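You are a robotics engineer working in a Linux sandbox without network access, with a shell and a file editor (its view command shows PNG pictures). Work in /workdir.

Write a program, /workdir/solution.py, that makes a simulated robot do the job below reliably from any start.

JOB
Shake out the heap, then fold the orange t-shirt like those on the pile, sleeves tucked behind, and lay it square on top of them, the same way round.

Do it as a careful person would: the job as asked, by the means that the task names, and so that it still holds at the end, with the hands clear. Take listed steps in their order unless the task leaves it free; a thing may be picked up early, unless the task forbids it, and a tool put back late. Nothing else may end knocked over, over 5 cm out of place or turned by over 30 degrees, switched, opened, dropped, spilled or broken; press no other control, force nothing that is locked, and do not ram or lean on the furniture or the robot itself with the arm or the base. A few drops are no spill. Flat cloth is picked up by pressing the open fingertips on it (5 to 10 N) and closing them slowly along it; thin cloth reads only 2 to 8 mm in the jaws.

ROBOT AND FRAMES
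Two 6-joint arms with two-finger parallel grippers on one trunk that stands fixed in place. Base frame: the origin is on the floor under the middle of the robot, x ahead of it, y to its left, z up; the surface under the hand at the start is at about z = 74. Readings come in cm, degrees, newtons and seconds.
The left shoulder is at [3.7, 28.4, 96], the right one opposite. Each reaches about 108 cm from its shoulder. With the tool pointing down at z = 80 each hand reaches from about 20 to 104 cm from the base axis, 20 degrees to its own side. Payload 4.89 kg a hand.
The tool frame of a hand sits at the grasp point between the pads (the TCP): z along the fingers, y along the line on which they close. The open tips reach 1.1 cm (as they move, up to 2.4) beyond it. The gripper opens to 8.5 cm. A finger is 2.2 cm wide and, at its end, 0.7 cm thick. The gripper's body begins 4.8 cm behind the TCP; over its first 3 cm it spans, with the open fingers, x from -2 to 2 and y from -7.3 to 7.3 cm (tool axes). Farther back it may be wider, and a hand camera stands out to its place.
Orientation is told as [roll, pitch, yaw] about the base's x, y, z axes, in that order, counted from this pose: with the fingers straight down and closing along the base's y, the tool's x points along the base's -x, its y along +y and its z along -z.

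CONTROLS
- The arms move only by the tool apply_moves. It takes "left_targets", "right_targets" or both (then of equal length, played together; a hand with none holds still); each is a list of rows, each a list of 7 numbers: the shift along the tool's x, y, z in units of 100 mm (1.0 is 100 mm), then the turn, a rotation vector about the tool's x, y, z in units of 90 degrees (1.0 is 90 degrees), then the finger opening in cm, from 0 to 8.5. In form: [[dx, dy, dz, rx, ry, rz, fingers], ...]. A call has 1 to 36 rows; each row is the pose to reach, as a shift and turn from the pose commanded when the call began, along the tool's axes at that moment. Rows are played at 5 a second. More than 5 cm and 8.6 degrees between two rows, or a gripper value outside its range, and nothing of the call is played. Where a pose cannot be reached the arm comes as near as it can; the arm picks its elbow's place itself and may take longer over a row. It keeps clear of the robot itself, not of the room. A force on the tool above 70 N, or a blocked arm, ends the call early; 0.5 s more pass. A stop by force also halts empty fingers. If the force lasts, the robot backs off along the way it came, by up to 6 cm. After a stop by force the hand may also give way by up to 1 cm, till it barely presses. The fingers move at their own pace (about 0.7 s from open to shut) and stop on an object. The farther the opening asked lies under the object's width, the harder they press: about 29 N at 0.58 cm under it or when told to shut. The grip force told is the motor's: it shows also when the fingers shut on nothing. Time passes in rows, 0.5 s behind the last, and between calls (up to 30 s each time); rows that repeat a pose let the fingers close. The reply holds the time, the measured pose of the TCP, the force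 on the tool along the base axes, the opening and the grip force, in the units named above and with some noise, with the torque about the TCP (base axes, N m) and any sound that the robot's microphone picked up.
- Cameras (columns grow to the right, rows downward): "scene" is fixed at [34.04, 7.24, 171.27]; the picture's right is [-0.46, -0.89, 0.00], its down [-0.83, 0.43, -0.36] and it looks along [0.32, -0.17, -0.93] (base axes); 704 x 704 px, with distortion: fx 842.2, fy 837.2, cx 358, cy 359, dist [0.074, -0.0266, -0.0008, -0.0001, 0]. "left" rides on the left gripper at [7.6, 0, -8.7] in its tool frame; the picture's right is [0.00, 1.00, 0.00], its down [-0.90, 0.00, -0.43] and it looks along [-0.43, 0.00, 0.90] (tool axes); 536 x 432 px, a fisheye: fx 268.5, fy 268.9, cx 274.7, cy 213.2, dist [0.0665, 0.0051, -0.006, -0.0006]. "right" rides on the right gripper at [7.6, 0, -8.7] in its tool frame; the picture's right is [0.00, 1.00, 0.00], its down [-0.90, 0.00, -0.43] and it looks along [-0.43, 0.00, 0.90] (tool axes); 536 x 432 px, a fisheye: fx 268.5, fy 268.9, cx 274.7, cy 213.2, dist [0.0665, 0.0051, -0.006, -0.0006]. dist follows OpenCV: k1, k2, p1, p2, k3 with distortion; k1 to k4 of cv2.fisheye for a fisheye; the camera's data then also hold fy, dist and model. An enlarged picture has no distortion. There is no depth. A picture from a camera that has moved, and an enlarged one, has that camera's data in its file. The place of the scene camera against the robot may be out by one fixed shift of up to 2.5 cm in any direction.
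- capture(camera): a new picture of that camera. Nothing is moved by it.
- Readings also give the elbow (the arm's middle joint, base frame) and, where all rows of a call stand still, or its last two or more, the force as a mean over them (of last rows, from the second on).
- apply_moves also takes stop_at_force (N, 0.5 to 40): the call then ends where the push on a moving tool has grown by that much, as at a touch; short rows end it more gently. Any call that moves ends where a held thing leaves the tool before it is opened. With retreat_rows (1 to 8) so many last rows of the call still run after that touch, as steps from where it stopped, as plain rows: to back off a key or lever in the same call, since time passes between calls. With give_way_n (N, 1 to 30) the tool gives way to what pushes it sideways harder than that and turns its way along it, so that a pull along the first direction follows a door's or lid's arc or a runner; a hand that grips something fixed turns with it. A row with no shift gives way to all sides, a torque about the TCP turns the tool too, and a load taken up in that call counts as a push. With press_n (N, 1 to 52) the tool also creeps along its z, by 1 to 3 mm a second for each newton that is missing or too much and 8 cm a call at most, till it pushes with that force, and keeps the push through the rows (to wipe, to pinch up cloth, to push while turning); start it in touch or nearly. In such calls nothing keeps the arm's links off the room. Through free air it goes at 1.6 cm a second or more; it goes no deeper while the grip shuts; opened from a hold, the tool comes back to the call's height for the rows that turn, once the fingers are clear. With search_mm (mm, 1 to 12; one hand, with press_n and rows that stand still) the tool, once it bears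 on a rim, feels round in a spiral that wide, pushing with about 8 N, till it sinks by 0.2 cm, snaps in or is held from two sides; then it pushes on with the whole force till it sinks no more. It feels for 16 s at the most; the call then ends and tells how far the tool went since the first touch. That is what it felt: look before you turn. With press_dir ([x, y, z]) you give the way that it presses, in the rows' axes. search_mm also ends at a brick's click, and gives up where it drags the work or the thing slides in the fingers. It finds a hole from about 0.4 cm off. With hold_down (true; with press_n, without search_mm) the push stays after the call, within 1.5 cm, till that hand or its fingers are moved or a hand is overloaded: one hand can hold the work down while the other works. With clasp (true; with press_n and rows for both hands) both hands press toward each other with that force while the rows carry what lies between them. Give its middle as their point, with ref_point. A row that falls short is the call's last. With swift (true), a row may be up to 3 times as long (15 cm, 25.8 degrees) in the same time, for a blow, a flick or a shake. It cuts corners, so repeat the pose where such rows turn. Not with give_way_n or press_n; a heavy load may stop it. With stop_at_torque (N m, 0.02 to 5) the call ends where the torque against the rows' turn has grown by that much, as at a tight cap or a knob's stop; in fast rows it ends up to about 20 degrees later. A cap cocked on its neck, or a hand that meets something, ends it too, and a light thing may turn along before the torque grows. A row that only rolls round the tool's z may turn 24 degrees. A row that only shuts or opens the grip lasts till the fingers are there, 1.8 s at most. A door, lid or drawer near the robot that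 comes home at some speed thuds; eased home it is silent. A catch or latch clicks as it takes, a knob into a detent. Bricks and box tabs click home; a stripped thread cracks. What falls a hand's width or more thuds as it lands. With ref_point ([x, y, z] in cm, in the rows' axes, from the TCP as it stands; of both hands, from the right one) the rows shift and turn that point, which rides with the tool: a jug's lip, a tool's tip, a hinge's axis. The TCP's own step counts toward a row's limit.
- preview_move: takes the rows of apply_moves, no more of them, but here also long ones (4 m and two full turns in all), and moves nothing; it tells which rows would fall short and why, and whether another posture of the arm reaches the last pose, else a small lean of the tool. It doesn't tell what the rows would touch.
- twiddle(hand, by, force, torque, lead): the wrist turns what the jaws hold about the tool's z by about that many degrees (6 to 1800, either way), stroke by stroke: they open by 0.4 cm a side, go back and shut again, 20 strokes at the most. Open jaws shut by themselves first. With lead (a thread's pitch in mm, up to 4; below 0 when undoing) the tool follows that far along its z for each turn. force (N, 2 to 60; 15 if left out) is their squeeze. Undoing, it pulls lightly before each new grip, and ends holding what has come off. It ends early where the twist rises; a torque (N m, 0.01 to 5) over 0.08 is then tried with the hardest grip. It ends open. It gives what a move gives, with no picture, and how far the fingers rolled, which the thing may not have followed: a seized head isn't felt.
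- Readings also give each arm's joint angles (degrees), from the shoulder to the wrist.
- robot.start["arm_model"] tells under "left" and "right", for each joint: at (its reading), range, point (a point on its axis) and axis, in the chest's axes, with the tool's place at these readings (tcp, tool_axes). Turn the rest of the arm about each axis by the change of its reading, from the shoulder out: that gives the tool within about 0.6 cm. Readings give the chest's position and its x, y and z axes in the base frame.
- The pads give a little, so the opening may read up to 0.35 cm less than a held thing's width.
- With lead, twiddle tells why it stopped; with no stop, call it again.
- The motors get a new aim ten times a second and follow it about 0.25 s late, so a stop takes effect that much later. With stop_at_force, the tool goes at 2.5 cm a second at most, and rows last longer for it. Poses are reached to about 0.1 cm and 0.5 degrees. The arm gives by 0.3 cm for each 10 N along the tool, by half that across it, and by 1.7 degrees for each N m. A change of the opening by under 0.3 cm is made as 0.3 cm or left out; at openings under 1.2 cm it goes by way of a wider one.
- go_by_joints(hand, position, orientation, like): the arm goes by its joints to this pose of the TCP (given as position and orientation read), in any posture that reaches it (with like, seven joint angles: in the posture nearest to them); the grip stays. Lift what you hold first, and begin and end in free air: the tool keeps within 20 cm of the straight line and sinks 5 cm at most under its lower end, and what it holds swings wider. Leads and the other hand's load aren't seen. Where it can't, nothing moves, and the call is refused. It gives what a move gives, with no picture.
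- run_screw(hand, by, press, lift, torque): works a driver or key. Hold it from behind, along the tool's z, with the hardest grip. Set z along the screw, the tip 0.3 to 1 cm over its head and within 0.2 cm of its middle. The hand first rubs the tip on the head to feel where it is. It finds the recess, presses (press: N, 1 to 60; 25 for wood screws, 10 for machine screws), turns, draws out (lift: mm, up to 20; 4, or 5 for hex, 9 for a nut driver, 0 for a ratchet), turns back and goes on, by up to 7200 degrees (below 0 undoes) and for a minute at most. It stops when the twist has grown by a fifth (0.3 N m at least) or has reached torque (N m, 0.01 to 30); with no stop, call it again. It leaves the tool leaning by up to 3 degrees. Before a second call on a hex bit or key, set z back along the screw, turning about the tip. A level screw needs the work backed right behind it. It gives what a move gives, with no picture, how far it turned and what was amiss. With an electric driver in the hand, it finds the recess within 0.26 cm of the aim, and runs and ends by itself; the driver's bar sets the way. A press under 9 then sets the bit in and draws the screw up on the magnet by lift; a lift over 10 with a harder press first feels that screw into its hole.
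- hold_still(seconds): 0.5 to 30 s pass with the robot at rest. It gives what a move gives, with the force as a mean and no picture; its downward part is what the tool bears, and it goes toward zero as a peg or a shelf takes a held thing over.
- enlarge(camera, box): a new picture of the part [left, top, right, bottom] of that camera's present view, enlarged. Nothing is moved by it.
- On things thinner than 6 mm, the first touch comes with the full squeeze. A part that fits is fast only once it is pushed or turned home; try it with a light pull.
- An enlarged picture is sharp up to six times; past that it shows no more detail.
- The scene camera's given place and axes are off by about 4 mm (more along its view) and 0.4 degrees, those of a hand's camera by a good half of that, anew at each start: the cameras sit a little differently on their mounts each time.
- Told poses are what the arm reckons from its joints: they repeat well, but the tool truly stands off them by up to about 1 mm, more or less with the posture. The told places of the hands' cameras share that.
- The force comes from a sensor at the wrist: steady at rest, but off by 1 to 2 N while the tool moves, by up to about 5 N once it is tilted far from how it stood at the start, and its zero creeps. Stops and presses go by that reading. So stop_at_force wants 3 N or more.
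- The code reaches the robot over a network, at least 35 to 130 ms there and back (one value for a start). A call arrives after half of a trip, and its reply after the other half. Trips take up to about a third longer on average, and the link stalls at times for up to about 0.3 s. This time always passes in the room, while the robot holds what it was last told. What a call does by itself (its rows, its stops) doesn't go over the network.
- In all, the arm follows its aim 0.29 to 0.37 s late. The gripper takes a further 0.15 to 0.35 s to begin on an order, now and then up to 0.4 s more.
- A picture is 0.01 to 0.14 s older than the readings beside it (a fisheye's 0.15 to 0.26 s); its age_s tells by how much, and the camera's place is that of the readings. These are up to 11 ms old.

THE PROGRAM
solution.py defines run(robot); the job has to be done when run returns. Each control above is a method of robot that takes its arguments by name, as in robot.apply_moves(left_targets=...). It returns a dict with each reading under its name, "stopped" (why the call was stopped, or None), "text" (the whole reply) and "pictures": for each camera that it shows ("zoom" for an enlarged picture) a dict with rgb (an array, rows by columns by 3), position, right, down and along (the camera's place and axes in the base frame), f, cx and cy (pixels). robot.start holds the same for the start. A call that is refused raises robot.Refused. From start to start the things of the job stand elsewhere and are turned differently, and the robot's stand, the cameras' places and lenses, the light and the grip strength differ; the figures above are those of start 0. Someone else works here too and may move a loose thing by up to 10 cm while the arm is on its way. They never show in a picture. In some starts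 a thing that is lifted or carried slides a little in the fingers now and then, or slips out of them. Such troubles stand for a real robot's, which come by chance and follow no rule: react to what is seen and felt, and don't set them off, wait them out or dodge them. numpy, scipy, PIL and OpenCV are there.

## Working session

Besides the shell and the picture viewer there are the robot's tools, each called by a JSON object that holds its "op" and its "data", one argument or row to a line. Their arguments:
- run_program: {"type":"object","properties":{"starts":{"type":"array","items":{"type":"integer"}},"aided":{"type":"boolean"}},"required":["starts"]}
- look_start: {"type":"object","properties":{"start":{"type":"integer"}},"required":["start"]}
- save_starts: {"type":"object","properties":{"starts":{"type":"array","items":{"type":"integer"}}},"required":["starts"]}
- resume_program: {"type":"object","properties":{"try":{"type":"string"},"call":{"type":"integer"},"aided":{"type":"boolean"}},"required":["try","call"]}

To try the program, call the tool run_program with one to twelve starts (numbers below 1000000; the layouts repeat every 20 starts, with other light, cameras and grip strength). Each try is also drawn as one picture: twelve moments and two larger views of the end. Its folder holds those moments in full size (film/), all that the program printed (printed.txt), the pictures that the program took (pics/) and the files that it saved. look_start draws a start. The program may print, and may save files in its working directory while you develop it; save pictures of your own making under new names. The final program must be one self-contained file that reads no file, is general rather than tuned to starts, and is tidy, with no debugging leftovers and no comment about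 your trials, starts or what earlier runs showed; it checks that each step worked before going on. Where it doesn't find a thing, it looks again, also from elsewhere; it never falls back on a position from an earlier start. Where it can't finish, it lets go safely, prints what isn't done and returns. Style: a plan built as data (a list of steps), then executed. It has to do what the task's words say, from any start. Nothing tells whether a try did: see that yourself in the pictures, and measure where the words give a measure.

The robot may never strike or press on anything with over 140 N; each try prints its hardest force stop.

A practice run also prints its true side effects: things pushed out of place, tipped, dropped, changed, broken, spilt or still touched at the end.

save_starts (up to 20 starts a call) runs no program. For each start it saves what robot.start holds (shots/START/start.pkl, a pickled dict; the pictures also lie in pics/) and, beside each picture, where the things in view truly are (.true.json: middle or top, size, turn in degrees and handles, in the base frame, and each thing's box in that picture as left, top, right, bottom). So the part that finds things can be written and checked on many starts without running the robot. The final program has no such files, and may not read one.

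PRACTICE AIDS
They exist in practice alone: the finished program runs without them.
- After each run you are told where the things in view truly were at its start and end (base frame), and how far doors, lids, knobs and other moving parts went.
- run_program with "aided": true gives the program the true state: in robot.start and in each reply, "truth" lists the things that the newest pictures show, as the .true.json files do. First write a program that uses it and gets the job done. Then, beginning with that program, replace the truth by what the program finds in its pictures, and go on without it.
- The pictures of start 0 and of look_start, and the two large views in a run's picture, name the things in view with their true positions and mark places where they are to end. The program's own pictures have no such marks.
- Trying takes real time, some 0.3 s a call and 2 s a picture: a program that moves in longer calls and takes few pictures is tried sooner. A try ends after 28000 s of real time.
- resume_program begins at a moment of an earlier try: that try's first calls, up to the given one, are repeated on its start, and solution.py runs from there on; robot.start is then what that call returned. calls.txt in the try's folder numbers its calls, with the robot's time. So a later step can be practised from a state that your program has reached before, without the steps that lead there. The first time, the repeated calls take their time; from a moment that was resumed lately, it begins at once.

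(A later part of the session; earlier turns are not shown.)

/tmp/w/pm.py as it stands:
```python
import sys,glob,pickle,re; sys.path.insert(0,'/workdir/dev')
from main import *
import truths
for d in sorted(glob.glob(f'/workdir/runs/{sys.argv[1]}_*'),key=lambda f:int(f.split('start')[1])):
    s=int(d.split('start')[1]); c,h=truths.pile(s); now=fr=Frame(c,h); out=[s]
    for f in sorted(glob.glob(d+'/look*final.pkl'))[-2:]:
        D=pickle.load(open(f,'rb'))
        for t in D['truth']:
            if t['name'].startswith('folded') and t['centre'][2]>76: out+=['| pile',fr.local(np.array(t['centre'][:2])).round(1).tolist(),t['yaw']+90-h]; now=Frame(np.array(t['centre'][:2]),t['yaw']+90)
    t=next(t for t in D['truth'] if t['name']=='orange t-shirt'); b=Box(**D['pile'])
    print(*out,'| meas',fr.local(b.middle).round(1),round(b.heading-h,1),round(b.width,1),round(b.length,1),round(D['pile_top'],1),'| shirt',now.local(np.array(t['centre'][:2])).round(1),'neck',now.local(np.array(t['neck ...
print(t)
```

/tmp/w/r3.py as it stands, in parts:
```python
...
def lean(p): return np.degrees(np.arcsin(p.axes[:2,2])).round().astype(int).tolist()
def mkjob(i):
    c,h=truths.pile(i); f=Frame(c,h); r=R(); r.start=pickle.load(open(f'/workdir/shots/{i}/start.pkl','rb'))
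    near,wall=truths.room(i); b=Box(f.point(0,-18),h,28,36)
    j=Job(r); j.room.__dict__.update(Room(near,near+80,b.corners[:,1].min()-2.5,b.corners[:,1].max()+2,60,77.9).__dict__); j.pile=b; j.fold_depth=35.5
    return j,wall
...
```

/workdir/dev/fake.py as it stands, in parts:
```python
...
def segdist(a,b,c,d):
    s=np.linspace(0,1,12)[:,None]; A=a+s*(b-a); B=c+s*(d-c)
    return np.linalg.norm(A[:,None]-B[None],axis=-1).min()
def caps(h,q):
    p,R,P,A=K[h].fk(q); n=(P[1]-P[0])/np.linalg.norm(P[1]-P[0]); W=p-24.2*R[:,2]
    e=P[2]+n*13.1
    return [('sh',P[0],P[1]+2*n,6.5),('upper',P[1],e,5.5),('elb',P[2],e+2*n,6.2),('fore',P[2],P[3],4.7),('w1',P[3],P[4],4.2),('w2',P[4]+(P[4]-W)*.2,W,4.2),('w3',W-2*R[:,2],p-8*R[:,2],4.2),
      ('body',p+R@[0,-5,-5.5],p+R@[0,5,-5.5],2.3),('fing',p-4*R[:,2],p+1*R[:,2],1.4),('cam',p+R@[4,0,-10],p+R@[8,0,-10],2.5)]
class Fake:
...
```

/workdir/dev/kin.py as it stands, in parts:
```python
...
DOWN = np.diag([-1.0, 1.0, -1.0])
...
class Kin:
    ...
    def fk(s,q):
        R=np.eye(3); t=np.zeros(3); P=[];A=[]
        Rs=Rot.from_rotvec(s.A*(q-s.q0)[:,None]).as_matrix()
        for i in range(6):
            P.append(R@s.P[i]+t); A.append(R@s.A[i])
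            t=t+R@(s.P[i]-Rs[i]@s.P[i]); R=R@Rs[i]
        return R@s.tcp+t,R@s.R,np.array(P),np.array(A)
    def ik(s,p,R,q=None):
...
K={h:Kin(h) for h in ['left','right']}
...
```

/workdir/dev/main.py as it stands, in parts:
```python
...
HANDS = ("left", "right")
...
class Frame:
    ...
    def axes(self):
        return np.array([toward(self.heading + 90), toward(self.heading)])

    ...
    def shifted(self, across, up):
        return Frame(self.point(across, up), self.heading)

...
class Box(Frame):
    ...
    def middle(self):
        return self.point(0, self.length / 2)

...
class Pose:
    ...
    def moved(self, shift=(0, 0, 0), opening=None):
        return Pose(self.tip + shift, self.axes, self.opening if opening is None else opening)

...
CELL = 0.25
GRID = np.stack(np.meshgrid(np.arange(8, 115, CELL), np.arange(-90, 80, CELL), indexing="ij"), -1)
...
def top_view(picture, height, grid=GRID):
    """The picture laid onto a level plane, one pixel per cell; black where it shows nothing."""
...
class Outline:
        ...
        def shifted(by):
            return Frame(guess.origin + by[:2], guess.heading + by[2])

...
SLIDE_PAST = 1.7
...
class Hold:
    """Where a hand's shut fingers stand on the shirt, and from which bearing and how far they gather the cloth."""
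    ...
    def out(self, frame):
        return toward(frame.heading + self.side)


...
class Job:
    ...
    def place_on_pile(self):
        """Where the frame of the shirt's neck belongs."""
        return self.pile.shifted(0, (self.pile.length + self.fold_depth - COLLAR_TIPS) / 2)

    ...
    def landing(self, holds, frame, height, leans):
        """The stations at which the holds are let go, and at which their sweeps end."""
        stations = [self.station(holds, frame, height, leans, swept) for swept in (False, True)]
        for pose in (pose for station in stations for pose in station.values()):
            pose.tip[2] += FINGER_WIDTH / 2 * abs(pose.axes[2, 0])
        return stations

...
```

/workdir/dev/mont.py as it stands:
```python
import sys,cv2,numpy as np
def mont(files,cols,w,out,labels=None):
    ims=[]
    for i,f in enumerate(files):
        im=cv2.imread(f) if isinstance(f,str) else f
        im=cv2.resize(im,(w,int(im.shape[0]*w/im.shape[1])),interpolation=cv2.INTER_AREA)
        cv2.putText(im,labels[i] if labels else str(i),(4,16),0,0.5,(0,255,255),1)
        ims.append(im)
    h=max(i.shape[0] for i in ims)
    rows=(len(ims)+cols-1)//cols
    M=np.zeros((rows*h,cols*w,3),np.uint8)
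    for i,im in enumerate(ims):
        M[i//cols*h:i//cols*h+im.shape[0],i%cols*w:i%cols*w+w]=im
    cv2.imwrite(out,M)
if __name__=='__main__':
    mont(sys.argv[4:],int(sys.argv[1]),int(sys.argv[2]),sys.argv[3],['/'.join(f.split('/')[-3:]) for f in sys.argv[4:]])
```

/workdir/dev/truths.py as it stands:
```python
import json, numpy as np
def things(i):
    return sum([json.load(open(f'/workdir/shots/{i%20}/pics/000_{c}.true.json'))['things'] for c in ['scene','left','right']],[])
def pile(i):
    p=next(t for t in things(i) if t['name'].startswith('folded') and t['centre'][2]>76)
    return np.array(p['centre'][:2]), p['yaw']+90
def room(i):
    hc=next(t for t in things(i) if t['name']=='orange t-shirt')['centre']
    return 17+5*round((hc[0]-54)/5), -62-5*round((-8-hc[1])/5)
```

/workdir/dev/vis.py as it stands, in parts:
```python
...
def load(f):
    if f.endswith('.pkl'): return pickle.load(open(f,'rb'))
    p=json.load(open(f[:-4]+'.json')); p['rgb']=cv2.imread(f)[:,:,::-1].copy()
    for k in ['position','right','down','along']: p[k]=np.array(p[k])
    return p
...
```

```bash
cd /workdir; n=$(grep -n "Could not lay" runs/025_start76/printed.txt | head -1| cut -d: -f1); sed -n "$((n-9)),$((n+7))p" runs/025_start76/printed.txt | cut -c1-420; echo ....;  n=$(grep -n "Could not lay" runs/025_start76/printed.txt | tail -1| cut -d: -f1); sed -n "$((n-9)),$((n+3))p" runs/025_start76/printed.txt | cut -c1-420; grep PILE runs/025_start76/printed.txt; cat /tmp/w/fin.py; cat /tmp/w/fk.sh; cat dev/fake.py
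```

```text
   #68 rows 8 t 160.1 +2.3 real 9 L [85.8, 23.0, 145.8] [44, -40, -64] o0.41 F[0.2, -4.6, -1.4] R [85.8, -23.2, 145.8] [-44, -40, 65] o0.33 F[-0.4, 2.5, 0.7] {'swift': True} 
   #69 rows 21 t 165.0 +4.9 real 22 L [24.7, 22.3, 77.8] [0, 11, -47] o0.41 F[0.4, -1.5, -0.1] R [24.6, -22.6, 78.0] [0, 11, 48] o0.33 F[0.3, 1.8, -0.4]  
   #70 rows 7 t 167.1 +2.1 real 9 L [25.5, 21.5, 88.8] [-1, 11, -48] o4.29 F[0.2, 0.9, -1.1] R [25.6, -21.6, 88.7] [1, 11, 48] o4.33 F[0.3, -0.8, -0.5]  
   #71 rows 15 t 170.9 +3.8 real 2 L [42.0, 17.9, 143.9] [0, -8, 0] o8.47 F[-0.1, 0.0, -0.5] R [41.8, -17.8, 144.0] [0, -8, 0] o8.51 F[0.0, 0.0, 0.0]  
LOOK 6 layflat call 74 area 2879.9375 ([[23.7, -19.3, 76.1], [25.0, 23.2, 76.1], [75.0, 28.0, 77.7], [76.5, -23.3, 76.6]], [85.7, 5.2, 74.4], 0.81, 78.4)
TURN ROUND
   #75 rows 16 t 175.3 +4.4 real 2 L [25.1, 23.6, 83.6] [0, 28, 33] o5.00 F[-1.4, 1.1, 0.2] R [25.1, -20.4, 83.6] [0, 16, -20] o5.00 F[-0.1, -1.0, -0.3]  
   #76 rows 3 t 176.6 +1.3 real 3 L [25.2, 23.7, 76.5] [0, 28, 33] o5.00 F[-0.9, 1.6, 5.7] R [25.1, -20.2, 76.7] [0, 16, -19] o5.00 F[-0.6, -0.2, 0.4]  
   #77 rows 8 t 179.9 +3.3 real 15 L [25.5, 23.7, 76.8] [0, 28, 33] o0.55 F[-2.1, -0.8, 0.1] R [25.3, -20.2, 76.9] [0, 16, -20] o0.41 F[-0.6, 0.4, 2.5] {'press_n': 7} stopped in row 8 (left hand): the force on the tool passed its limit at 70 N (the readings
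Could not lay it flat and face up: stopped in row 8 (left hand): the force on the tool passed its limit at 70 N (the readings are from after the stop); the commanded pose is now the measured one
   #78 rows 3 t 181.2 +1.3 real 6 L [25.4, 23.6, 76.5] [0, 28, 33] o4.55 F[-1.1, 1.0, 0.9]  
   #79 rows 15 t 184.9 +3.7 real 16 L [50.1, 29.9, 132.1] [0, 0, 33] o4.55 F[0.8, 0.4, -0.6]  
   #80 rows 3 t 186.2 +1.3 real 6 R [25.2, -20.2, 76.7] [0, 16, -20] o4.51 F[-0.4, -0.3, 0.7]  
   #81 rows 15 t 189.9 +3.7 real 5 R [50.0, -30.0, 132.1] [0, 0, -20] o4.51 F[-0.7, -0.1, -0.6]  
   #82 rows 2 t 191.2 +1.3 real 1 L [50.1, 30.0, 132.1] [0, 0, 33] o4.55 F[0.4, 0.5, -0.7]  
   #83 rows 2 t 192.3 +1.1 real 1 R [49.9, -30.0, 132.2] [0, 0, -19] o4.51 F[-1.0, 0.1, 0.4]  
STEP shake out the heap call 83 t 192.3
....
   #127 rows 8 t 301.2 +2.3 real 10 L [85.8, 35.4, 146.1] [11, -52, -22] o0.52 F[0.9, -3.4, -1.8] R [86.1, -33.9, 146.0] [-3, -53, 17] o0.37 F[0.1, 2.3, 0.3] {'swift': True} 
   #128 rows 21 t 306.1 +4.9 real 22 L [25.2, 34.5, 77.6] [1, 25, -16] o0.48 F[-0.4, -0.1, 1.0] R [25.1, -33.1, 77.8] [3, 24, 16] o0.37 F[0.2, 0.7, -0.7]  
   #129 rows 7 t 309.1 +3.0 real 13 L [28.1, 33.9, 88.0] [1, 25, -16] o4.29 F[-1.1, 1.0, -0.3] R [28.0, -32.8, 88.2] [3, 24, 16] o4.37 F[-0.8, -0.7, -1.5]  
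   #130 rows 16 t 313.0 +3.9 real 4 L [41.6, 18.0, 144.1] [0, -8, 0] o8.47 F[0.4, 0.3, -0.8] R [41.7, -17.9, 144.0] [0, -8, 0] o8.51 F[0.0, -0.4, 0.1]  
LOOK 11 openup call 133 area 2558.5 ([[70.6, -24.2, 74.2], [73.4, 21.8, 74.2], [22.7, 35.0, 76.5], [26.4, -30.4, 74.8]], [35.6, 3.6, 74.6], 0.73, 77.6)
STEP lay it flat and face up call 133 t 313.0
   #134 rows 16 t 317.6 +4.6 real 2 L [72.1, 19.9, 83.8] [0, 0, -52] o5.03 F[0.3, 0.8, -0.6] R [69.9, -23.9, 83.6] [0, 0, 47] o4.96 F[0.0, -0.2, 0.0]  
   #135 rows 3 t 318.9 +1.3 real 2 L [71.9, 19.8, 76.6] [0, 0, -53] o5.03 F[0.6, 0.9, -0.6] R [70.0, -23.9, 76.7] [0, 0, 47] o4.96 F[-0.8, -0.6, 0.2]  
   #136 rows 8 t 320.7 +1.8 real 7 L [72.0, 19.7, 76.6] [0, 0, -53] o0.37 F[-0.5, -1.1, 3.1] R [70.0, -23.8, 76.7] [0, 0, 47] o0.41 F[-0.3, 0.5, 1.6] {'press_n': 7} stopped in row 6 (left hand): the held thing left the tool; the commanded pose is now the 
Could not lay it flat and face up: stopped in row 6 (left hand): the held thing left the tool; the commanded pose is now the measured one
   #137 rows 3 t 322.0 +1.3 real 5 L [72.0, 19.7, 76.4] [0, 0, -53] o4.55 F[1.4, 1.0, 3.5]  
   #138 rows 14 t 325.5 +3.5 real 14 L [50.1, 30.1, 132.0] [0, 0, -53] o4.55 F[0.9, 0.5, -0.8]  
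   #139 rows 3 t 327.4 +1.9 real 8 R [70.1, -23.9, 76.4] [0, 0, 47] o4.55 F[0.3, -0.7, 2.4]  
PILE [ 44.17 -58.2 ] Box(origin=array([ 26.21871019, -56.82012347]), heading=np.float64(-4.3979872779173945), width=np.float64(28.026487143047508), length=np.float64(36.00302718779853)) Room(near=np.float64(18.25), far=np.float64(97.75), wall=np.float64(-75.55296053853061), right=np.float64(-40.848142637866836), left=np.float64(39.75), pile_top=np.float64(77.72951199983532))
PILE [ 44.16 -58.2 ] Box(origin=array([ 26.20093675, -56.82123267]), heading=np.float64(-4.389336922484218), width=np.float64(28.026453783293327), length=np.float64(36.01961452913362)) Room(near=np.float64(18.25), far=np.float64(97.75), wall=np.float64(-75.55006501261406), right=np.float64(-40.849106389506424), left=np.float64(39.75), pile_top=np.float64(77.72951199983532))
"""usage: fin.py cols width out globs : final/packet views in the true pile frame"""
import sys, glob, pickle, os, re
sys.path.insert(0,'/workdir/dev')
import numpy as np, cv2
from main import *
from mont import mont
import truths
def view(pic, frame, z, half=(22,26), res=0.1):
    us=np.arange(half[0],-half[0],-res); vs=np.arange(half[1],-half[1],-res)
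    U,V=np.meshgrid(us,vs)
    G=frame.point(U,V)
    px=project(pic,np.dstack([G,np.full(G.shape[:2],z)])).astype(np.float32)
    im=cv2.remap(pic['rgb'],px[...,0],px[...,1],cv2.INTER_CUBIC)[...,::-1].copy()
    g=150/np.median(im[200:320,150:290,2])
    im=np.clip(im*g*1.25,0,255).astype(np.uint8)
    def P(p):
        l=frame.local(np.asarray(p)); return np.stack([(half[0]-l[...,0])/res,(half[1]-l[...,1])/res],-1).astype(np.int32)
    return im,P
def outline_table(d,th=1.6):
    pic=d['pics']['zoom']; room=d['room']
    m=is_orange(top_view(pic,74+th/2))&(GRID[...,1]>room['right']-1)&(GRID[...,1]<room['left'])
    return Outline(patches(m,50)[0])
if __name__=='__main__':
    fs=[]
    for p in sys.argv[4:]: fs+=sorted(glob.glob(p),key=lambda f:(f.split('/')[-2][:3],int(re.search(r'start(\d+)',f)[1]),f))
    ims=[];labs=[]
    for f in fs:
        d=pickle.load(open(f,'rb')); pic=d['pics']['zoom']; s=int(re.search(r'start(\d+)',f)[1])
        if 'final' in f:
            c,h=truths.pile(s); pb=Box(**d['pile'])
            if norm(pb.middle-c)>2.5: c,h=pb.middle+(0.4,-0.4),pb.heading+2
            fr=Frame(c,h); im,P=view(pic,fr,78.8)
        else:
            b=outline_table(d).box(); fr=Frame(b.middle,b.heading); im,P=view(pic,fr,74.8)
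        cs=fr.point(np.array([1,-1,-1,1])*14.3,np.array([-1,-1,1,1])*18.6)
        cv2.polylines(im,[P(cs)],True,(0,255,0),1)
        ims.append(im); labs.append(f.split('/')[-2]+' '+os.path.basename(f)[4:-4])
    mont(ims,int(sys.argv[1]),int(sys.argv[2]),sys.argv[3],labs)
for s in "$@"; do ( timeout 250 python3 /tmp/w/t.py $s 2>&1 | sed 's/F\[0.0, 0.0, 0.0\]//g; s/np.float64//g' | grep -v "^ *$" > /tmp/w/fk$s.txt ) & 
if (( ++n % 2 == 0 )); then wait; fi; done; wait
for s in "$@"; do echo == $s; grep -E '!!|Could|Error|FLAW|folded on|Not done' /tmp/w/fk$s.txt | cut -c1-270 | head -12; done
"""Kinematic stand-in for the robot, to catch crashes and check clearances before a real try."""
import numpy as np, pickle, json, sys
from scipy.spatial.transform import Rotation as Rot
sys.path.insert(0,'/workdir/dev')
from kin import K, DOWN
def segdist(a,b,c,d):
    s=np.linspace(0,1,12)[:,None]; A=a+s*(b-a); B=c+s*(d-c)
    return np.linalg.norm(A[:,None]-B[None],axis=-1).min()
def caps(h,q):
    p,R,P,A=K[h].fk(q); n=(P[1]-P[0])/np.linalg.norm(P[1]-P[0]); W=p-24.2*R[:,2]
    e=P[2]+n*13.1
    return [('sh',P[0],P[1]+2*n,6.5),('upper',P[1],e,5.5),('elb',P[2],e+2*n,6.2),('fore',P[2],P[3],4.7),('w1',P[3],P[4],4.2),('w2',P[4]+(P[4]-W)*.2,W,4.2),('w3',W-2*R[:,2],p-8*R[:,2],4.2),
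      ('body',p+R@[0,-5,-5.5],p+R@[0,5,-5.5],2.3),('fing',p-4*R[:,2],p+1*R[:,2],1.4),('cam',p+R@[4,0,-10],p+R@[8,0,-10],2.5)]
class Fake:
    class Refused(Exception): pass
    def __init__(s,i,wall=None):
        s.start=pickle.load(open(f'/workdir/shots/{i}/start.pkl','rb'))
        s.start['truth']=sum([json.load(open(f'/workdir/shots/{i}/pics/000_{c}.true.json'))['things'] for c in ['scene','left','right']],[])
        hc=next(t for t in s.start['truth'] if t['name']=='orange t-shirt')['centre']
        s.near=17+5*round((hc[0]-54)/5); s.wall=-62-5*round((-8-hc[1])/5)
        s.st=dict(s.start); s.q={h:np.radians(s.start[h+'_joint angles'])[[0,1,3,4,5,6]] for h in K}
    def apply_moves(s,left_targets=None,right_targets=None,swift=False,**kw):
        T={h:t for h,t in [('left',left_targets),('right',right_targets)] if t}
        n=len(next(iter(T.values()))); assert 1<=n<=36 and all(len(t)==n for t in T.values())
        p0={h:np.array(s.st[h+'_position']) for h in K}; R0={h:Rot.from_euler('xyz',s.st[h+'_orientation'],degrees=True).as_matrix()@DOWN for h in K}
        s.st=dict(s.st); notes={}
        def note(k,v,txt):
            if k not in notes or v>notes[k][0]: notes[k]=(v,txt)
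        if 'stop_at_force' in kw: n=max(1,n//3)
        for i in range(n):
            for h,t in T.items():
                r=np.array(t[i]); pr=np.array(t[i-1]) if i else np.zeros(7); m=3 if swift else 1
                assert np.linalg.norm(r[:3]-pr[:3])<=0.5*m and 0<=r[6]<=8.5,(r,pr)
                assert np.degrees((Rot.from_rotvec(r[3:6]*np.pi/2)*Rot.from_rotvec(pr[3:6]*np.pi/2).inv()).magnitude())<=8.6*m
                p=p0[h]+R0[h]@r[:3]*10; R=R0[h]@Rot.from_rotvec(r[3:6]*np.pi/2).as_matrix()
                s.q[h],e,_=K[h].ik(p,R,s.q[h])
                if e>0.01: note('ik'+h,e,f'IK {h} r{i} {p.round()} err {e*30:.1f} q {np.degrees(s.q[h]).round()}')
                s.st[h+'_position']=p.tolist(); s.st[h+'_orientation']=Rot.from_matrix(R@DOWN).as_euler('xyz',degrees=True).tolist(); s.st[h+'_opening']=max(r[6],0.7)
            C={h:caps(h,s.q[h]) for h in K}
            for a in C['left']:
                for b in C['right']:
                    d=segdist(a[1],a[2],b[1],b[2])-a[3]-b[3]
                    if d<2: note('self',-d,f'ARMS r{i} {a[0]}-{b[0]} {d:.1f}')
            for h in K:
                for a in C[h][2:]:
                    d=min(min(a[1][1],a[2][1])-s.wall,s.near+80-max(a[1][0],a[2][0]))-a[3]
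                    if d<1: note('wall',-d,f'WALL r{i} {h} {a[0]} {d:.1f}')
        s.st['clock']+=0.2*n+0.7; s.st['text']='\n'.join('!! '+v[1] for v in notes.values()); s.st['stopped']=None
        return s.st
    def capture(s,camera): return dict(s.st,pictures=s.start['pictures'])
    def enlarge(s,camera,box): return dict(s.st,pictures={'zoom':s.start['pictures'][camera]})
    def hold_still(s,seconds): return s.st
```

```bash
cd /workdir; cat /tmp/w/t.py; cat /tmp/w/r3.py | head -30; cat > /tmp/w/cl.py <<'E'
import sys; sys.path.insert(0,'/workdir/dev')
from fake import *
import main
def solve(f,h,p,e):
    R=Rot.from_euler('xyz',e,degrees=True).as_matrix()@DOWN
    p0,R0,_,_=K[h].fk(f.q[h]); rv=Rot.from_matrix(R0.T@R).as_rotvec()
    for s in np.linspace(0,1,25): f.q[h],err,_=K[h].ik(p0+s*(np.array(p)-p0),R0@Rot.from_rotvec(s*rv).as_matrix(),f.q[h])
    return err
def clear(f):
    C={h:caps(h,f.q[h]) for h in K}
    return sorted((round(segdist(a[1],a[2],b[1],b[2])-a[3]-b[3],1),a[0],b[0]) for a in C['left'] for b in C['right'])[:3]
if __name__=='__main__':
  for s,L,R in [(16,([30.8, -61.7, 81.7],[15, -46, -101]),([53.4, -66.8, 81.8],[-24, -2, -4])),(16,([27.6, -58.8, 86.5],[0, -48, -94]),([53.4, -67.0, 88.9],[-24, -2, -4])),(16,([27.7, -57.9, 87.9],[-1, -48, -94]),([53.0, -64.6, 96.2],[-22, -1, -4])),(19,([27.7, -58.1, 88.7],[-6, -44, -86]),([54.1, -63.3, 92.5],[-24, 0, 1])),(19,([28.3, -55.1, 90.6],[-8, -42, -82]),([53.5, -62.2, 96.8],[-22, 1, 1]))]:
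    f=Fake(s); e=solve(f,'left',*L),solve(f,'right',*R); print(np.round(e,3),clear(f), [np.round(c[1]).tolist() for c in caps('left',f.q['left'])[3:7]],[np.round(c[1]).tolist() for c in caps('right',f.q['right'])[:5]])
E
python3 /tmp/w/cl.py | sed 's/np.float64//g'
```

```text
import sys,os; sys.path[:0]=['/workdir','/workdir/dev']; os.makedirs('/tmp/w/f',exist_ok=True); os.chdir('/tmp/w/f')
import solution as S, numpy as np, cv2, truths, pickle, glob
from fake import Fake
st=int(sys.argv[1]); first=int(sys.argv[2]) if len(sys.argv)>2 else 0
near,wall=truths.room(st); pc,ph=truths.pile(st)
def shape(o,a,L=65,W=30,pr=True):
    half=np.array([(0,0),(7.2,-1.3),(8.5,.2),(14,2.6),(20.5,5.6),(28,10),(28.7,28),(23.4,27),(23.4,65)]); half=np.minimum(half,(W,L)); T=np.r_[half,half[::-1]*[-1,1]]
    fr=S.Frame(np.array(o,float),a); m=np.zeros(S.GRID.shape[:2],np.uint8)
    def fill(T,v): cv2.fillPoly(m,[((fr.point(T[:,0],-T[:,1])-S.GRID[0,0])/S.CELL)[:,::-1].astype(np.int32)],v)
    fill(T,1)
    if pr: fill(np.array([(-5,14),(5,14),(5,20),(-5,20)]),0)
    return S.Outline(m>0)
def real(k):
    f=glob.glob(f'/workdir/runs/005_start{st}/look0{k}*') or glob.glob(f'/workdir/runs/005_start0/look0{k}*')
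    d=pickle.load(open(f[0],'rb')); r=d['room']
    z=(S.GRID[...,1]>r['right'])&((S.GRID[...,1]<r['left']-1)|(S.GRID[...,0]<r['near']+25))
    return S.Outline(S.patches(S.is_orange(S.top_view(d['pics']['zoom'],74.4))&z,10)[0])
cnt={}
def find_shirt(self,th):
    next(self.overviews()); s=self.robot.step; k=cnt[s]=cnt.get(s,0)+1; y=self.lane(31)
    if s=='shakeout': return real(k)
    if s=='openup': return real(4) if k==1 else shape((near+66,y),0,pr=False)
    if s=='layflat': return [shape((near+66,y),0,pr=False),shape((near+34,-61),-90),shape((near+66,y),0)][k-1+(cnt['openup']>1 or st==5)]
    if s=='foldlowerhalf': return shape((72,y),0,36.3)
    return shape((72,y),0,36.3,13.2)
S.Job.find_shirt=find_shirt
def note(self,p):
    self.pile=S.Box(pc-17.9*S.toward(ph),ph-2,28,35.5); self.room.right=self.pile.corners[:,1].max()+2; self.room.wall=self.pile.corners[:,1].min()-2; return True
S.Job.note_pile=note; S.surface_height=lambda *a:77.9; S.table_edges=lambda v:(near+.7,near+80.5)
S.things_on_table=lambda v,r:(S.GRID[...,1]>wall+117)
S.Job.enlarged=lambda *a:None
def onpile(self):
    k=cnt['p']=cnt.get('p',0)+1
    self.view_pile(); f=self.place_on_pile().shifted(4 if k==1 and st in (4,16,19) else -1.5,0); self.stack=shape(f.origin+1.3*f.axes[1]*0,f.heading,36.3,14); return self.stack
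S.Job.find_on_pile=onpile
_feel=S.Job.feel_pile_top
def feel(self): _feel(self); self.room.pile_top=77.9
S.Job.feel_pile_top=feel
if first: del S.PLAN[1:first]
S.run(Fake(st))
import sys; sys.path.insert(0,'/workdir/dev')
import os; os.system('cat /workdir/dev/src/[a-d]_*.py > /workdir/dev/main.py')
from main import *
import truths, pickle
class R: pass
def lean(p): return np.degrees(np.arcsin(p.axes[:2,2])).round().astype(int).tolist()
def mkjob(i):
    c,h=truths.pile(i); f=Frame(c,h); r=R(); r.start=pickle.load(open(f'/workdir/shots/{i}/start.pkl','rb'))
    near,wall=truths.room(i); b=Box(f.point(0,-18),h,28,36)
    j=Job(r); j.room.__dict__.update(Room(near,near+80,b.corners[:,1].min()-2.5,b.corners[:,1].max()+2,60,77.9).__dict__); j.pile=b; j.fold_depth=35.5
    return j,wall
if __name__=='__main__':
  for i in range(20):
    j,wall=mkjob(i); f=j.place_on_pile().shifted(-1.2,0); out=[]
    for nh in HANDS:
        holds={nh:Hold(10.6,-32.2,90,5.5),OTHER[nh]:Hold(9.3,-8.7,90,6.8)}
        a=j.station(holds,f,78.7); b=j.station(holds,f.shifted(-18.5,1),99)
        out+=['|',nh,*[lean(a[h]) for h in HANDS],round(sum(p.strain for p in a.values()),1),'top',*[lean(b[h]) for h in HANDS],round(sum(p.strain for p in b.values()),1)]
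    print(i,j.pile.middle.round(),'gap %.0f'%(j.pile.corners[:,1].min()-wall),*out)
[0.    0.001] [((3.6), 'w2', 'sh'), ((4.0), 'w1', 'sh'), ((4.7), 'w2', 'upper')] [[22.0, 3.0, 98.0], [37.0, -33.0, 91.0], [25.0, -36.0, 89.0], [28.0, -43.0, 99.0]] [[6.0, -42.0, 96.0], [14.0, -30.0, 96.0], [21.0, -51.0, 135.0], [21.0, -51.0, 135.0], [38.0, -62.0, 101.0]]
[0.    0.001] [((0.8), 'w2', 'sh'), ((1.8), 'w1', 'sh'), ((2.4), 'w2', 'upper')] [[22.0, 5.0, 108.0], [37.0, -29.0, 96.0], [25.0, -33.0, 94.0], [29.0, -39.0, 104.0]] [[6.0, -42.0, 96.0], [14.0, -30.0, 96.0], [16.0, -48.0, 137.0], [16.0, -48.0, 137.0], [38.0, -62.0, 109.0]]
[0. 0.] [((1.2), 'w2', 'sh'), ((2.3), 'w1', 'sh'), ((2.9), 'w2', 'upper')] [[22.0, 5.0, 110.0], [38.0, -28.0, 97.0], [26.0, -32.0, 96.0], [30.0, -39.0, 105.0]] [[6.0, -42.0, 96.0], [13.0, -30.0, 96.0], [10.0, -44.0, 138.0], [10.0, -44.0, 138.0], [38.0, -61.0, 117.0]]
[0. 0.] [((2.0), 'w2', 'sh'), ((2.6), 'w2', 'upper'), ((3.4), 'w1', 'sh')] [[22.0, 5.0, 110.0], [37.0, -29.0, 100.0], [25.0, -33.0, 98.0], [29.0, -40.0, 107.0]] [[6.0, -42.0, 96.0], [13.0, -30.0, 96.0], [13.0, -45.0, 138.0], [13.0, -45.0, 138.0], [39.0, -60.0, 112.0]]
[0. 0.] [((2.2), 'w2', 'sh'), ((2.7), 'w2', 'upper'), ((3.2), 'w1', 'upper')] [[22.0, 7.0, 115.0], [38.0, -26.0, 102.0], [25.0, -30.0, 101.0], [29.0, -37.0, 110.0]] [[6.0, -42.0, 96.0], [13.0, -30.0, 96.0], [10.0, -43.0, 138.0], [10.0, -43.0, 138.0], [39.0, -59.0, 117.0]]
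```

```bash
cd /workdir; cat > /tmp/w/cl2.py <<'E'
import sys; sys.path[:0]=['/workdir/dev','/tmp/w']
from r3 import *
from cl import *
def eul(p): return Rot.from_matrix(p.axes@DOWN).as_euler('xyz',degrees=True)
for i in map(int,sys.argv[1:]):
    j,wall=mkjob(i); j.fold_depth=35.5; leans=dict.fromkeys(HANDS,-24)
    holds = {"left": Hold(6.3 - 13.7, 5.2 - j.fold_depth, 180, 6.2), "right": Hold(4.3 - 13.5, -6.5, -90, 5.5, 1.8)}
    print('layout',i,j.pile.middle.round(),j.pile.heading)
    for short in range(0,13,2):
        goal = j.place_on_pile().shifted(short - SLIDE_PAST, 0)
        last, swept = j.landing(holds, goal, 79.8, leans); out=[]
        f=Fake(i)
        for st in [last,swept]+[{h:p.moved(np.array((dx*(h=='left'),0,4))-7*p.axes[:,2]) for h,p in swept.items()} for dx in (0,5)]:
            e=[solve(f,h,st[h].tcp,eul(st[h])) for h in HANDS]; out.append(clear(f)[0][0])
        print(' ',short,lean(last['left']),lean(swept['left']),'strain %.1f %.1f'%(last['left'].strain,swept['left'].strain),np.round(out,1))
E
python3 /tmp/w/cl2.py 16 19 4 9 0
```

```text
layout 16 [ 44. -58.] -4.0
  0 [11, -48] [0, -52] strain 2.6 1.9 [ 8.4  5.1 -1.2  3.1]
  2 [7, -48] [-4, -48] strain 0.7 0.2 [4.3 3.3 0.8 5.2]
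  4 [4, -44] [-7, -44] strain 0.0 0.0 [3.7 3.5 3.4 3.9]
  6 [4, -44] [-7, -44] strain 0.0 0.0 [3.3 3.3 3.9 4.1]
  8 [0, -36] [-11, -36] strain 0.0 0.0 [ 4.2  4.3  3.6 -0.3]
  10 [0, -32] [-11, -32] strain 0.0 0.0 [ 4.2  3.6  2.5 -1.7]
  12 [0, -28] [-12, -28] strain 0.0 0.0 [ 4.   3.1  1.7 -2.9]
layout 19 [ 44. -60.] 2.0
  0 [11, -48] [4, -48] strain 5.8 5.3 [ 4.6 12.   0.1  3.4]
  2 [11, -48] [3, -52] strain 3.7 3.2 [ 3.8  9.3 -1.1  2.9]
  4 [11, -48] [3, -52] strain 1.6 1.2 [ 3.1  3.6 -1.7  2.6]
  6 [4, -48] [-4, -48] strain 0.0 0.0 [5.1 4.  1.9 5.6]
  8 [4, -44] [-4, -44] strain 0.0 0.0 [4.1 3.  2.4 4.3]
  10 [4, -40] [-7, -40] strain 0.0 0.0 [3.4 3.6 4.3 1.4]
  12 [0, -32] [-11, -36] strain 0.0 0.0 [ 4.4  3.6  2.7 -1.5]
layout 4 [ 52. -54.] -3.0
  0 [14, -47] [7, -48] strain 0.9 0.0 [8.7 6.6 3.3 7.9]
  2 [7, -44] [7, -44] strain 0.0 0.0 [8.  5.7 3.1 7.5]
  4 [7, -44] [4, -40] strain 0.0 0.0 [8.  6.4 4.4 7.1]
  6 [4, -40] [0, -36] strain 0.0 0.0 [6.5 7.1 5.9 4.5]
  8 [4, -32] [4, -28] strain 0.0 0.0 [5.8 4.7 3.3 5. ]
  10 [0, -28] [0, -24] strain 0.0 0.0 [3.9 5.5 4.5 2.6]
  12 [0, -24] [0, -24] strain 0.0 0.0 [3.8 5.8 5.4 2.5]
layout 9 [ 41. -47.] 0.0
  0 [-4, -40] [-15, -39] strain 0.0 0.0 [ 3.   2.2  1.4 -2. ]
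  2 [-4, -40] [-15, -39] strain 0.0 0.0 [3.3 3.  3.  0.2]
  4 [-4, -40] [-15, -39] strain 0.0 0.0 [3.3 3.  3.2 0.6]
  6 [-4, -36] [-11, -40] strain 0.0 0.0 [2.7 3.5 4.9 1.7]
  8 [-4, -32] [-11, -36] strain 0.0 0.0 [2.3 3.8 3.6 0.2]
  10 [-4, -32] [-11, -32] strain 0.0 0.0 [ 2.3  3.1  2.5 -1.3]
  12 [0, -28] [-8, -32] strain 0.0 0.0 [3.6 4.6 4.6 0.5]
layout 0 [ 50. -46.] 2.0
  0 [4, -32] [4, -28] strain 0.0 0.0 [5.8 4.7 3.2 3.1]
  2 [0, -28] [0, -24] strain 0.0 0.0 [4.  5.1 3.3 2.6]
  4 [0, -24] [0, -24] strain 0.0 0.0 [3.5 5.3 4.1 2.7]
  6 [0, -24] [0, -24] strain 0.0 0.0 [3.9 5.6 5.  2.5]
  8 [0, -24] [0, -24] strain 0.0 0.0 [3.7 6.1 5.8 2.5]
  10 [0, -24] [0, -24] strain 0.0 0.0 [3.6 6.7 6.7 2.4]
  12 [0, -24] [0, -24] strain 0.0 0.0 [3.5 7.4 7.4 2.4]
```

```bash
cd /workdir; grep -h "robot's body\|meet itself\|would meet" runs/0[012]*/printed.txt | sed 's/F\[[^]]*\]//g' | awk '{k=$0; sub(/.*real [0-9]+ /,"",k); print k}' | sed 's/hand out of reach, approached as far as the arm can//' | grep -v "other arm" | cut -c1-230 | awk 'NR%3==1' | head -40; cat > /tmp/w/cl3.py <<'E'
import sys; sys.path[:0]=['/workdir/dev','/tmp/w']
from cl import *
for p,e in [([21.0,-36.8,88.9],[-10,27,-39]),([25.9,-37.4,77.4],[4,28,8]),([28.8,-37.6,87.9],[3,28,8]),([25.1,-20.4,83.6],[0,16,-20])]:
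    f=Fake(0); solve(f,'right',p,e); C=caps('right',f.q['right'])
    print(sorted((round(segdist(a[1],a[2],b[1],b[2])-a[3]-b[3],1),a[0],b[0]) for a in C[:2] for b in C[4:])[:3],np.round(C[-1][2]),np.round(C[0][2]))
E
python3 /tmp/w/cl3.py | sed 's/np.float64//g'
```

```text
L [24.7, 24.0, 77.6] [0, 28, 28] o5.04  R [21.2, -19.2, 78.5] [0, -24, -57] o5.01    right : row 2 (row 2: the arm would meet the robot's body; short by 0.8 cm and 0.0 degrees)
L [64.4, 7.7, 87.3] [0, 0, -93] o5.02  R [21.0, -36.8, 88.9] [-10, 27, -39] o5.05    right : row 17 (row 17: the arm would meet the robot's body; short by 2.1 cm and 8.0 degrees)
L [64.5, 7.7, 85.7] [0, 0, -94] o5.02  R [21.0, -36.8, 88.9] [-10, 27, -39] o5.05    right : row 1 (row 1: the arm would meet the robot's body; short by 2.0 cm and 8.0 degrees)
L [64.5, 7.6, 85.5] [0, 0, -93] o5.02  R [21.0, -36.8, 88.9] [-10, 27, -39] o5.05    right : row 1 (row 1: the arm would meet the robot's body; short by 2.0 cm and 8.0 degrees)
L [64.5, 7.6, 85.5] [0, 0, -93] o5.02  R [21.0, -36.8, 88.9] [-10, 27, -39] o5.05    right : row 1 (row 1: the arm would meet the robot's body; short by 2.0 cm and 8.0 degrees)
L [64.5, 7.7, 85.5] [0, 0, -93] o5.02  R [21.0, -36.8, 88.9] [-10, 27, -39] o5.05    right : row 1 (row 1: the arm would meet the robot's body; short by 2.0 cm and 8.0 degrees)
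R [19.9, -37.2, 93.4] [-10, 27, -39] o5.05    right : row 1 (row 1: the arm would meet the robot's body; short by 4.4 cm and 0.0 degrees)
R [19.9, -37.2, 93.4] [-10, 27, -39] o5.05    right : row 1 (row 1: the arm would meet the robot's body; short by 4.4 cm and 0.0 degrees)
R [19.9, -37.2, 93.4] [-10, 27, -39] o5.05    right : row 1 (row 1: the arm would meet the robot's body; short by 4.4 cm and 0.0 degrees)
R [19.9, -37.2, 93.4] [-10, 27, -39] o5.05    right : row 1 (row 1: the arm would meet the robot's body; short by 4.4 cm and 0.0 degrees)
R [19.9, -37.2, 93.4] [-10, 27, -39] o5.05    right : row 1 (row 1: the arm would meet the robot's body; short by 4.4 cm and 0.0 degrees)
R [19.9, -37.2, 93.4] [-10, 27, -39] o5.05    right : row 1 (row 1: the arm would meet the robot's body; short by 4.6 cm and 0.0 degrees)
R [19.9, -37.2, 93.4] [-10, 27, -39] o5.05    right : row 1 (row 1: the arm would meet the robot's body; short by 4.6 cm and 0.0 degrees)
R [19.9, -37.2, 93.4] [-10, 27, -39] o5.05    right : row 1 (row 1: the arm would meet the robot's body; short by 4.6 cm and 0.0 degrees)
R [19.9, -37.2, 93.4] [-10, 27, -39] o5.05    right : row 1 (row 1: the arm would meet the robot's body; short by 4.6 cm and 0.0 degrees)
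L [66.7, 12.2, 87.2] [0, 0, -76] o5.02  R [21.5, -33.5, 88.1] [-7, 28, -38] o5.05    right : row 16 (row 16: the arm would meet the robot's body; short by 1.3 cm and 5.0 degrees)
L [66.8, 12.2, 85.7] [0, 0, -76] o5.02  R [21.5, -33.5, 88.1] [-7, 28, -38] o5.05    right : row 1 (row 1: the arm would meet the robot's body; short by 1.6 cm and 7.0 degrees)
L [66.7, 12.2, 85.5] [0, 0, -76] o5.02  R [21.5, -33.5, 88.1] [-7, 28, -38] o5.05    right : row 1 (row 1: the arm would meet the robot's body; short by 1.6 cm and 7.0 degrees)
L [66.8, 12.2, 85.4] [0, 0, -76] o5.02  R [21.5, -33.5, 88.1] [-7, 28, -38] o5.05    right : row 1 (row 1: the arm would meet the robot's body; short by 1.6 cm and 7.0 degrees)
L [66.8, 12.2, 85.5] [0, 0, -76] o5.02  R [21.5, -33.5, 88.1] [-7, 28, -38] o5.05    right : row 1 (row 1: the arm would meet the robot's body; short by 1.6 cm and 7.0 degrees)
R [20.4, -34.2, 92.9] [-7, 28, -38] o5.05    right : row 1 (row 1: the arm would meet the robot's body; short by 4.6 cm and 0.0 degrees)
R [20.4, -34.2, 92.9] [-7, 28, -38] o5.05    right : row 1 (row 1: the arm would meet the robot's body; short by 4.6 cm and 0.0 degrees)
R [20.4, -34.2, 92.9] [-7, 28, -38] o5.05    right : row 1 (row 1: the arm would meet the robot's body; short by 4.6 cm and 0.0 degrees)
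R [20.4, -34.2, 92.9] [-7, 28, -38] o5.05    right : row 1 (row 1: the arm would meet the robot's body; short by 4.6 cm and 0.0 degrees)
R [20.4, -34.2, 92.9] [-7, 28, -38] o5.05    right : row 1 (row 1: the arm would meet the robot's body; short by 4.6 cm and 0.0 degrees)
R [20.4, -34.2, 92.9] [-7, 28, -38] o5.05    right : row 1 (row 1: the arm would meet the robot's body; short by 3.2 cm and 0.0 degrees)
R [20.4, -34.2, 92.9] [-7, 28, -38] o5.05    right : row 1 (row 1: the arm would meet the robot's body; short by 3.2 cm and 0.0 degrees)
R [20.4, -34.2, 92.9] [-7, 28, -38] o5.05    right : row 1 (row 1: the arm would meet the robot's body; short by 3.2 cm and 0.0 degrees)
R [20.4, -34.2, 92.9] [-7, 28, -38] o5.05    right : row 1 (row 1: the arm would meet the robot's body; short by 3.2 cm and 0.0 degrees)
[((1.2), 'sh', 'cam'), ((2.2), 'upper', 'cam'), ((4.1), 'sh', 'w3')] [ 20. -34. 101.] [ 13. -28.  96.]
[((7.9), 'upper', 'w2'), ((8.0), 'sh', 'cam'), ((9.1), 'sh', 'w2')] [ 24. -38.  90.] [ 11. -27.  96.]
[((10.4), 'sh', 'cam'), ((12.1), 'upper', 'cam'), ((12.9), 'sh', 'body')] [ 27. -38. 100.] [ 10. -27.  96.]
[((9.8), 'upper', 'w2'), ((10.5), 'sh', 'cam'), ((11.3), 'sh', 'w2')] [ 20. -19.  95.] [  3. -27.  96.]
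```

```bash
cd /workdir; grep -h "^LOOK" runs/025_start6[49]/printed.txt | grep -E "fold|tuck|final" | sed 's/(\[\[.*\]\],//' | cut -c1-150; python3 /tmp/w/pm.py 024 | cut -c1-260
```

```text
LOOK 16 foldlowerhalf call 184 area 1719.25  [70.8, -1.1, 74.2], 0.5, 77.8)
LOOK 17 tuckrightside call 194 area 1357.0625  [70.8, -2.0, 74.2], 0.4, 77.7)
LOOK 18 final call 208 area 1176.5  [67.7, -56.5, 78.1], 0.37, 83.7)
LOOK 19 final call 220 area 956.4375  [68.0, -57.3, 78.1], 0.28, 83.5)
LOOK 8 foldlowerhalf call 94 area 1699.4375  [71.1, 3.5, 74.2], 0.5, 77.5)
LOOK 9 tuckrightside call 104 area 1292.25  [69.0, 1.4, 74.3], 0.38, 78.0)
LOOK 10 final call 118 area 1216.875  [58.5, -48.2, 78.3], 0.37, 82.4)
LOOK 11 final call 127 area 981.25  [58.1, -46.9, 78.6], 0.29, 83.1)
40 | meas [ 0.  -0.2] -1.0 27.7 35.6 77.9 | shirt [ 0.1 -1.7] neck [ 0.5 15.6] top 82.9
42 | meas [-0.1  0.3] -1.3 27.9 35.8 77.9 | shirt [-0.8 -0.8] neck [-0.3 17. ] top 82.7
43 | meas [-0.3 -0.1] -1.0 27.7 35.5 78.0 | shirt [-1.3 -1.1] neck [-0.  17.6] top 82.0
44 | meas [ 0. -1.] -1.4 28.0 35.9 77.9 | shirt [-1.9 -2.8] neck [-0.2 14.8] top 83.5
45 | meas [-0.1  0.1] -1.7 28.1 36.0 77.7 | shirt [-2.5 -1.2] neck [-0.5 16.9] top 83.9
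47 | meas [-0.2  0. ] -1.0 27.8 35.6 77.9 | shirt [-0.9 -1.1] neck [ 0.1 16.5] top 82.1
49 | meas [-0.2 -0.3] -1.3 27.9 36.0 77.7 | shirt [-1.8 -0.7] neck [-1.1 18.6] top 82.5
52 | meas [-0.1  0.1] -1.3 28.1 36.0 77.7 | shirt [-2.5 -0.7] neck [-1.9 17.8] top 82.2
53 | meas [ 0.2 -0.4] -1.0 27.9 35.7 77.6 | shirt [-1.1 -2.1] neck [-0.3 15.8] top 82.6
54 | meas [0.3 0.1] -1.6 27.7 35.6 77.9 | shirt [-1.9 -0.7] neck [ 0.1 17.1] top 82.4
56 | meas [-0.4 -0.4] -0.7 28.0 35.9 77.8 | shirt [-1.2 -0.8] neck [ 1.2 15.7] top 84.1
59 | meas [0.3 0.2] -0.6 27.7 35.4 77.9 | shirt [ 3.5 -0.3] neck [ 1.5 19.1] top 86.3
{'name': 'orange t-shirt', 'centre': [43.4, -56.3, 80.2], 'corners': [[28.4, -64.0, 79.2], [61.0, -73.9, 78.3], [62.9, -51.2, 78.8], [30.0, -42.4, 74.6]], 'top_z': 86.3, 'own_corners': [[32.3, -44.9, 74.2], [35.5, -49.5, 79.9], [61.4, -53.8, 78.3], [53.0, -58.
```

```bash
cd /workdir; cat > /tmp/w/tv.py <<'E'
"""usage: tv.py cols width globs : top views of looks"""
import sys,glob,pickle,os; sys.path.insert(0,'/workdir/dev')
from main import *
from mont import mont
ims=[];labs=[]
for f in sum([sorted(glob.glob(p)) for p in sys.argv[3:]],[]):
    d=pickle.load(open(f,'rb')); v=top_view(d['pics']['left'],74.4); z=top_view(d['pics']['zoom'],74.4); m=z.sum(-1)>0; v[m]=z[m]
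    v=v[...,::-1].copy(); t=next((t for t in d['truth'] or [] if t['name']=='orange t-shirt'),None)
    if t:
        for k,p in enumerate(t['own_corners']+[t['neck']]):
            q=((np.array(p[:2])-GRID[0,0])/CELL).astype(int); cv2.circle(v,(int(q[1]),int(q[0])),4,[(255,0,0),(255,0,0),(0,255,0),(0,255,0),(255,255,255)][k],-1)
    ims.append(np.ascontiguousarray(v[20:380,130:580][::-1,::-1])); labs.append(f.split('/')[-2][-7:]+' '+os.path.basename(f)[4:-4])
mont(ims,int(sys.argv[1]),int(sys.argv[2]),'/tmp/w/a.png',labs)
E
python3 /tmp/w/tv.py 4 480 "runs/025_start64/look0[3-9]*" "runs/025_start64/look10*"; n=$(grep -n "TURN" runs/025_start64/printed.txt | head -1| cut -d: -f1); sed -n "$((n-1)),$((n+20))p" runs/025_start64/printed.txt | cut -c1-330
```

```text
LOOK 7 layflat call 86 area 2844.0625 ([[88.2, -12.1, 74.7], [76.8, 28.9, 75.3], [25.2, 29.0, 70.5], [41.9, -30.3, 75.0]], [26.8, -6.9, 66.7], 0.82, 77.0)
TURN ROUND
   #87 rows 18 t 212.8 +4.7 real 2 L [75.2, 27.8, 83.8] [0, 0, -31] o5.00 F[-0.2, 0.2, 0.0] R [87.6, -12.2, 83.9] [0, 0, 68] o5.00 F[0.2, 0.1, 1.2]  
   #88 rows 3 t 214.3 +1.5 real 3 L [75.2, 27.8, 76.6] [0, 0, -30] o5.00 F[-0.1, 0.1, 0.1] R [87.4, -12.5, 76.6] [0, 0, 68] o5.00 F[0.4, 0.0, 1.3]  
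   #89 rows 8 t 217.4 +3.1 real 14 L [75.3, 27.7, 76.6] [0, 0, -31] o0.41 F[-0.6, -1.6, 7.3] R [87.4, -12.5, 76.6] [0, 0, 68] o0.32 F[-2.3, -0.8, 7.6] {'press_n': 7} 
   #90 rows 20 t 222.3 +4.9 real 26 L [78.1, -2.5, 140.9] [52, -8, -116] o0.35 F[0.1, 2.3, -1.2] R [42.7, -20.8, 142.0] [0, 0, -14] o0.27 F[0.3, -0.2, 0.0]  
   #91 rows 18 t 226.8 +4.5 real 23 L [81.9, 2.2, 77.9] [0, 0, -138] o0.35 F[0.1, -0.8, 0.4] R [40.7, 1.8, 77.8] [0, 0, -39] o0.27 F[0.5, -0.9, 1.1]  
   #92 rows 7 t 229.0 +2.2 real 9 L [81.9, 1.9, 89.0] [0, 0, -137] o4.35 F[0.5, 0.5, -0.4] R [40.7, 1.9, 89.1] [0, 0, -39] o4.29 F[0.5, -0.2, 0.3]  
   #93 rows 22 t 234.1 +5.1 real 3 L [41.9, 18.2, 144.0] [0, -8, 0] o8.53 F[0.5, 0.8, -0.4] R [42.0, -18.0, 143.9] [0, -8, 0] o8.48 F[-0.3, -0.2, 0.7]  
LOOK 8 layflat call 96 area 1320.0 ([[40.8, 1.1, 77.4], [81.8, 1.0, 77.5], [85.5, -1.8, 74.1], [40.5, -23.1, 74.1]], [62.0, -11.9, 74.2], 0.38, 79.7)
   #97 rows 18 t 239.7 +5.6 real 3 L [41.2, 1.2, 83.6] [0, 0, 40] o5.05 F[0.5, 0.1, -0.3] R [83.1, 2.1, 83.9] [0, 0, -23] o5.05 F[0.3, -0.3, 0.5]  
   #98 rows 3 t 241.1 +1.4 real 4 L [41.3, 1.2, 76.7] [0, 0, 40] o5.08 F[-0.2, 0.1, 0.7] R [82.8, 2.2, 76.8] [0, 0, -23] o5.08 F[0.3, 0.4, 3.3]  
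   #99 rows 8 t 244.2 +3.1 real 22 L [41.5, 1.2, 76.9] [0, 0, 40] o0.57 F[1.8, -0.8, 8.0] R [83.1, 2.2, 76.9] [0, 0, -23] o0.59 F[-2.3, -0.9, 8.0] {'press_n': 7} 
   #100 rows 24 t 250.0 +5.8 real 34 L [91.1, 19.6, 145.3] [53, -46, -75] o0.43 F[-0.2, 2.7, -0.3] R [90.8, -20.0, 145.6] [60, 35, -94] o0.57 F[0.4, 0.6, 0.7]  
   #101 rows 11 t 252.2 +2.2 real 12 L [91.1, 22.2, 145.4] [53, -46, -76] o0.43 F[0.0, 0.9, -0.5] R [90.8, -22.6, 145.5] [60, 35, -94] o0.57 F[0.6, 3.1, 1.5] {'stop_at_force': 3} stopped in row 8 (left hand): the force on the tool changed by as much as was asked; the c
   #102 rows 8 t 254.5 +2.3 real 12 L [91.1, 22.2, 145.4] [53, -46, -76] o0.43 F[0.0, 0.5, -0.6] R [90.8, -22.6, 145.6] [61, 35, -94] o0.57 F[0.7, 2.7, 1.1] {'swift': True} 
   #103 rows 21 t 259.5 +5.0 real 30 L [30.9, 21.6, 78.1] [0, 0, -51] o0.43 F[0.5, -1.5, -0.3] R [30.8, -22.3, 78.1] [0, 0, -114] o0.57 F[0.8, 1.2, 2.3]  
   #104 rows 7 t 261.7 +2.2 real 10 L [31.0, 21.8, 88.9] [0, 0, -51] o4.32 F[0.5, 0.2, -0.8] R [31.0, -22.0, 88.9] [0, 0, -114] o4.35 F[0.0, -0.1, 0.5]  
   #105 rows 17 t 265.9 +4.2 real 3 L [42.1, 17.8, 144.0] [0, -8, 0] o8.53 F[0.1, 0.0, -0.5] R [42.0, -18.2, 144.0] [0, -8, 0] o8.53 F[-0.1, -0.1, 0.9]  
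LOOK 9 layflat call 108 area 1946.9375 ([[26.4, 21.5, 74.4], [29.3, -20.1, 76.9], [31.9, -28.3, 77.0], [79.6, 9.5, 74.3]], [58.2, -21.0, 74.2], 0.56, 79.4)
   #109 rows 14 t 270.0 +4.1 real 2 L [28.7, 21.2, 83.7] [0, -12, 67] o5.00 F[-0.1, 0.1, -0.6] R [31.4, -27.8, 83.6] [0, 16, -40] o5.00 F[1.0, 0.0, -0.2]  
   #110 rows 3 t 271.3 +1.3 real 4 L [28.7, 21.2, 76.7] [0, -12, 67] o5.00 F[0.0, 0.3, 1.4] R [31.5, -28.0, 76.7] [0, 16, -40] o5.00 F[0.0, 0.6, 0.9]  
```

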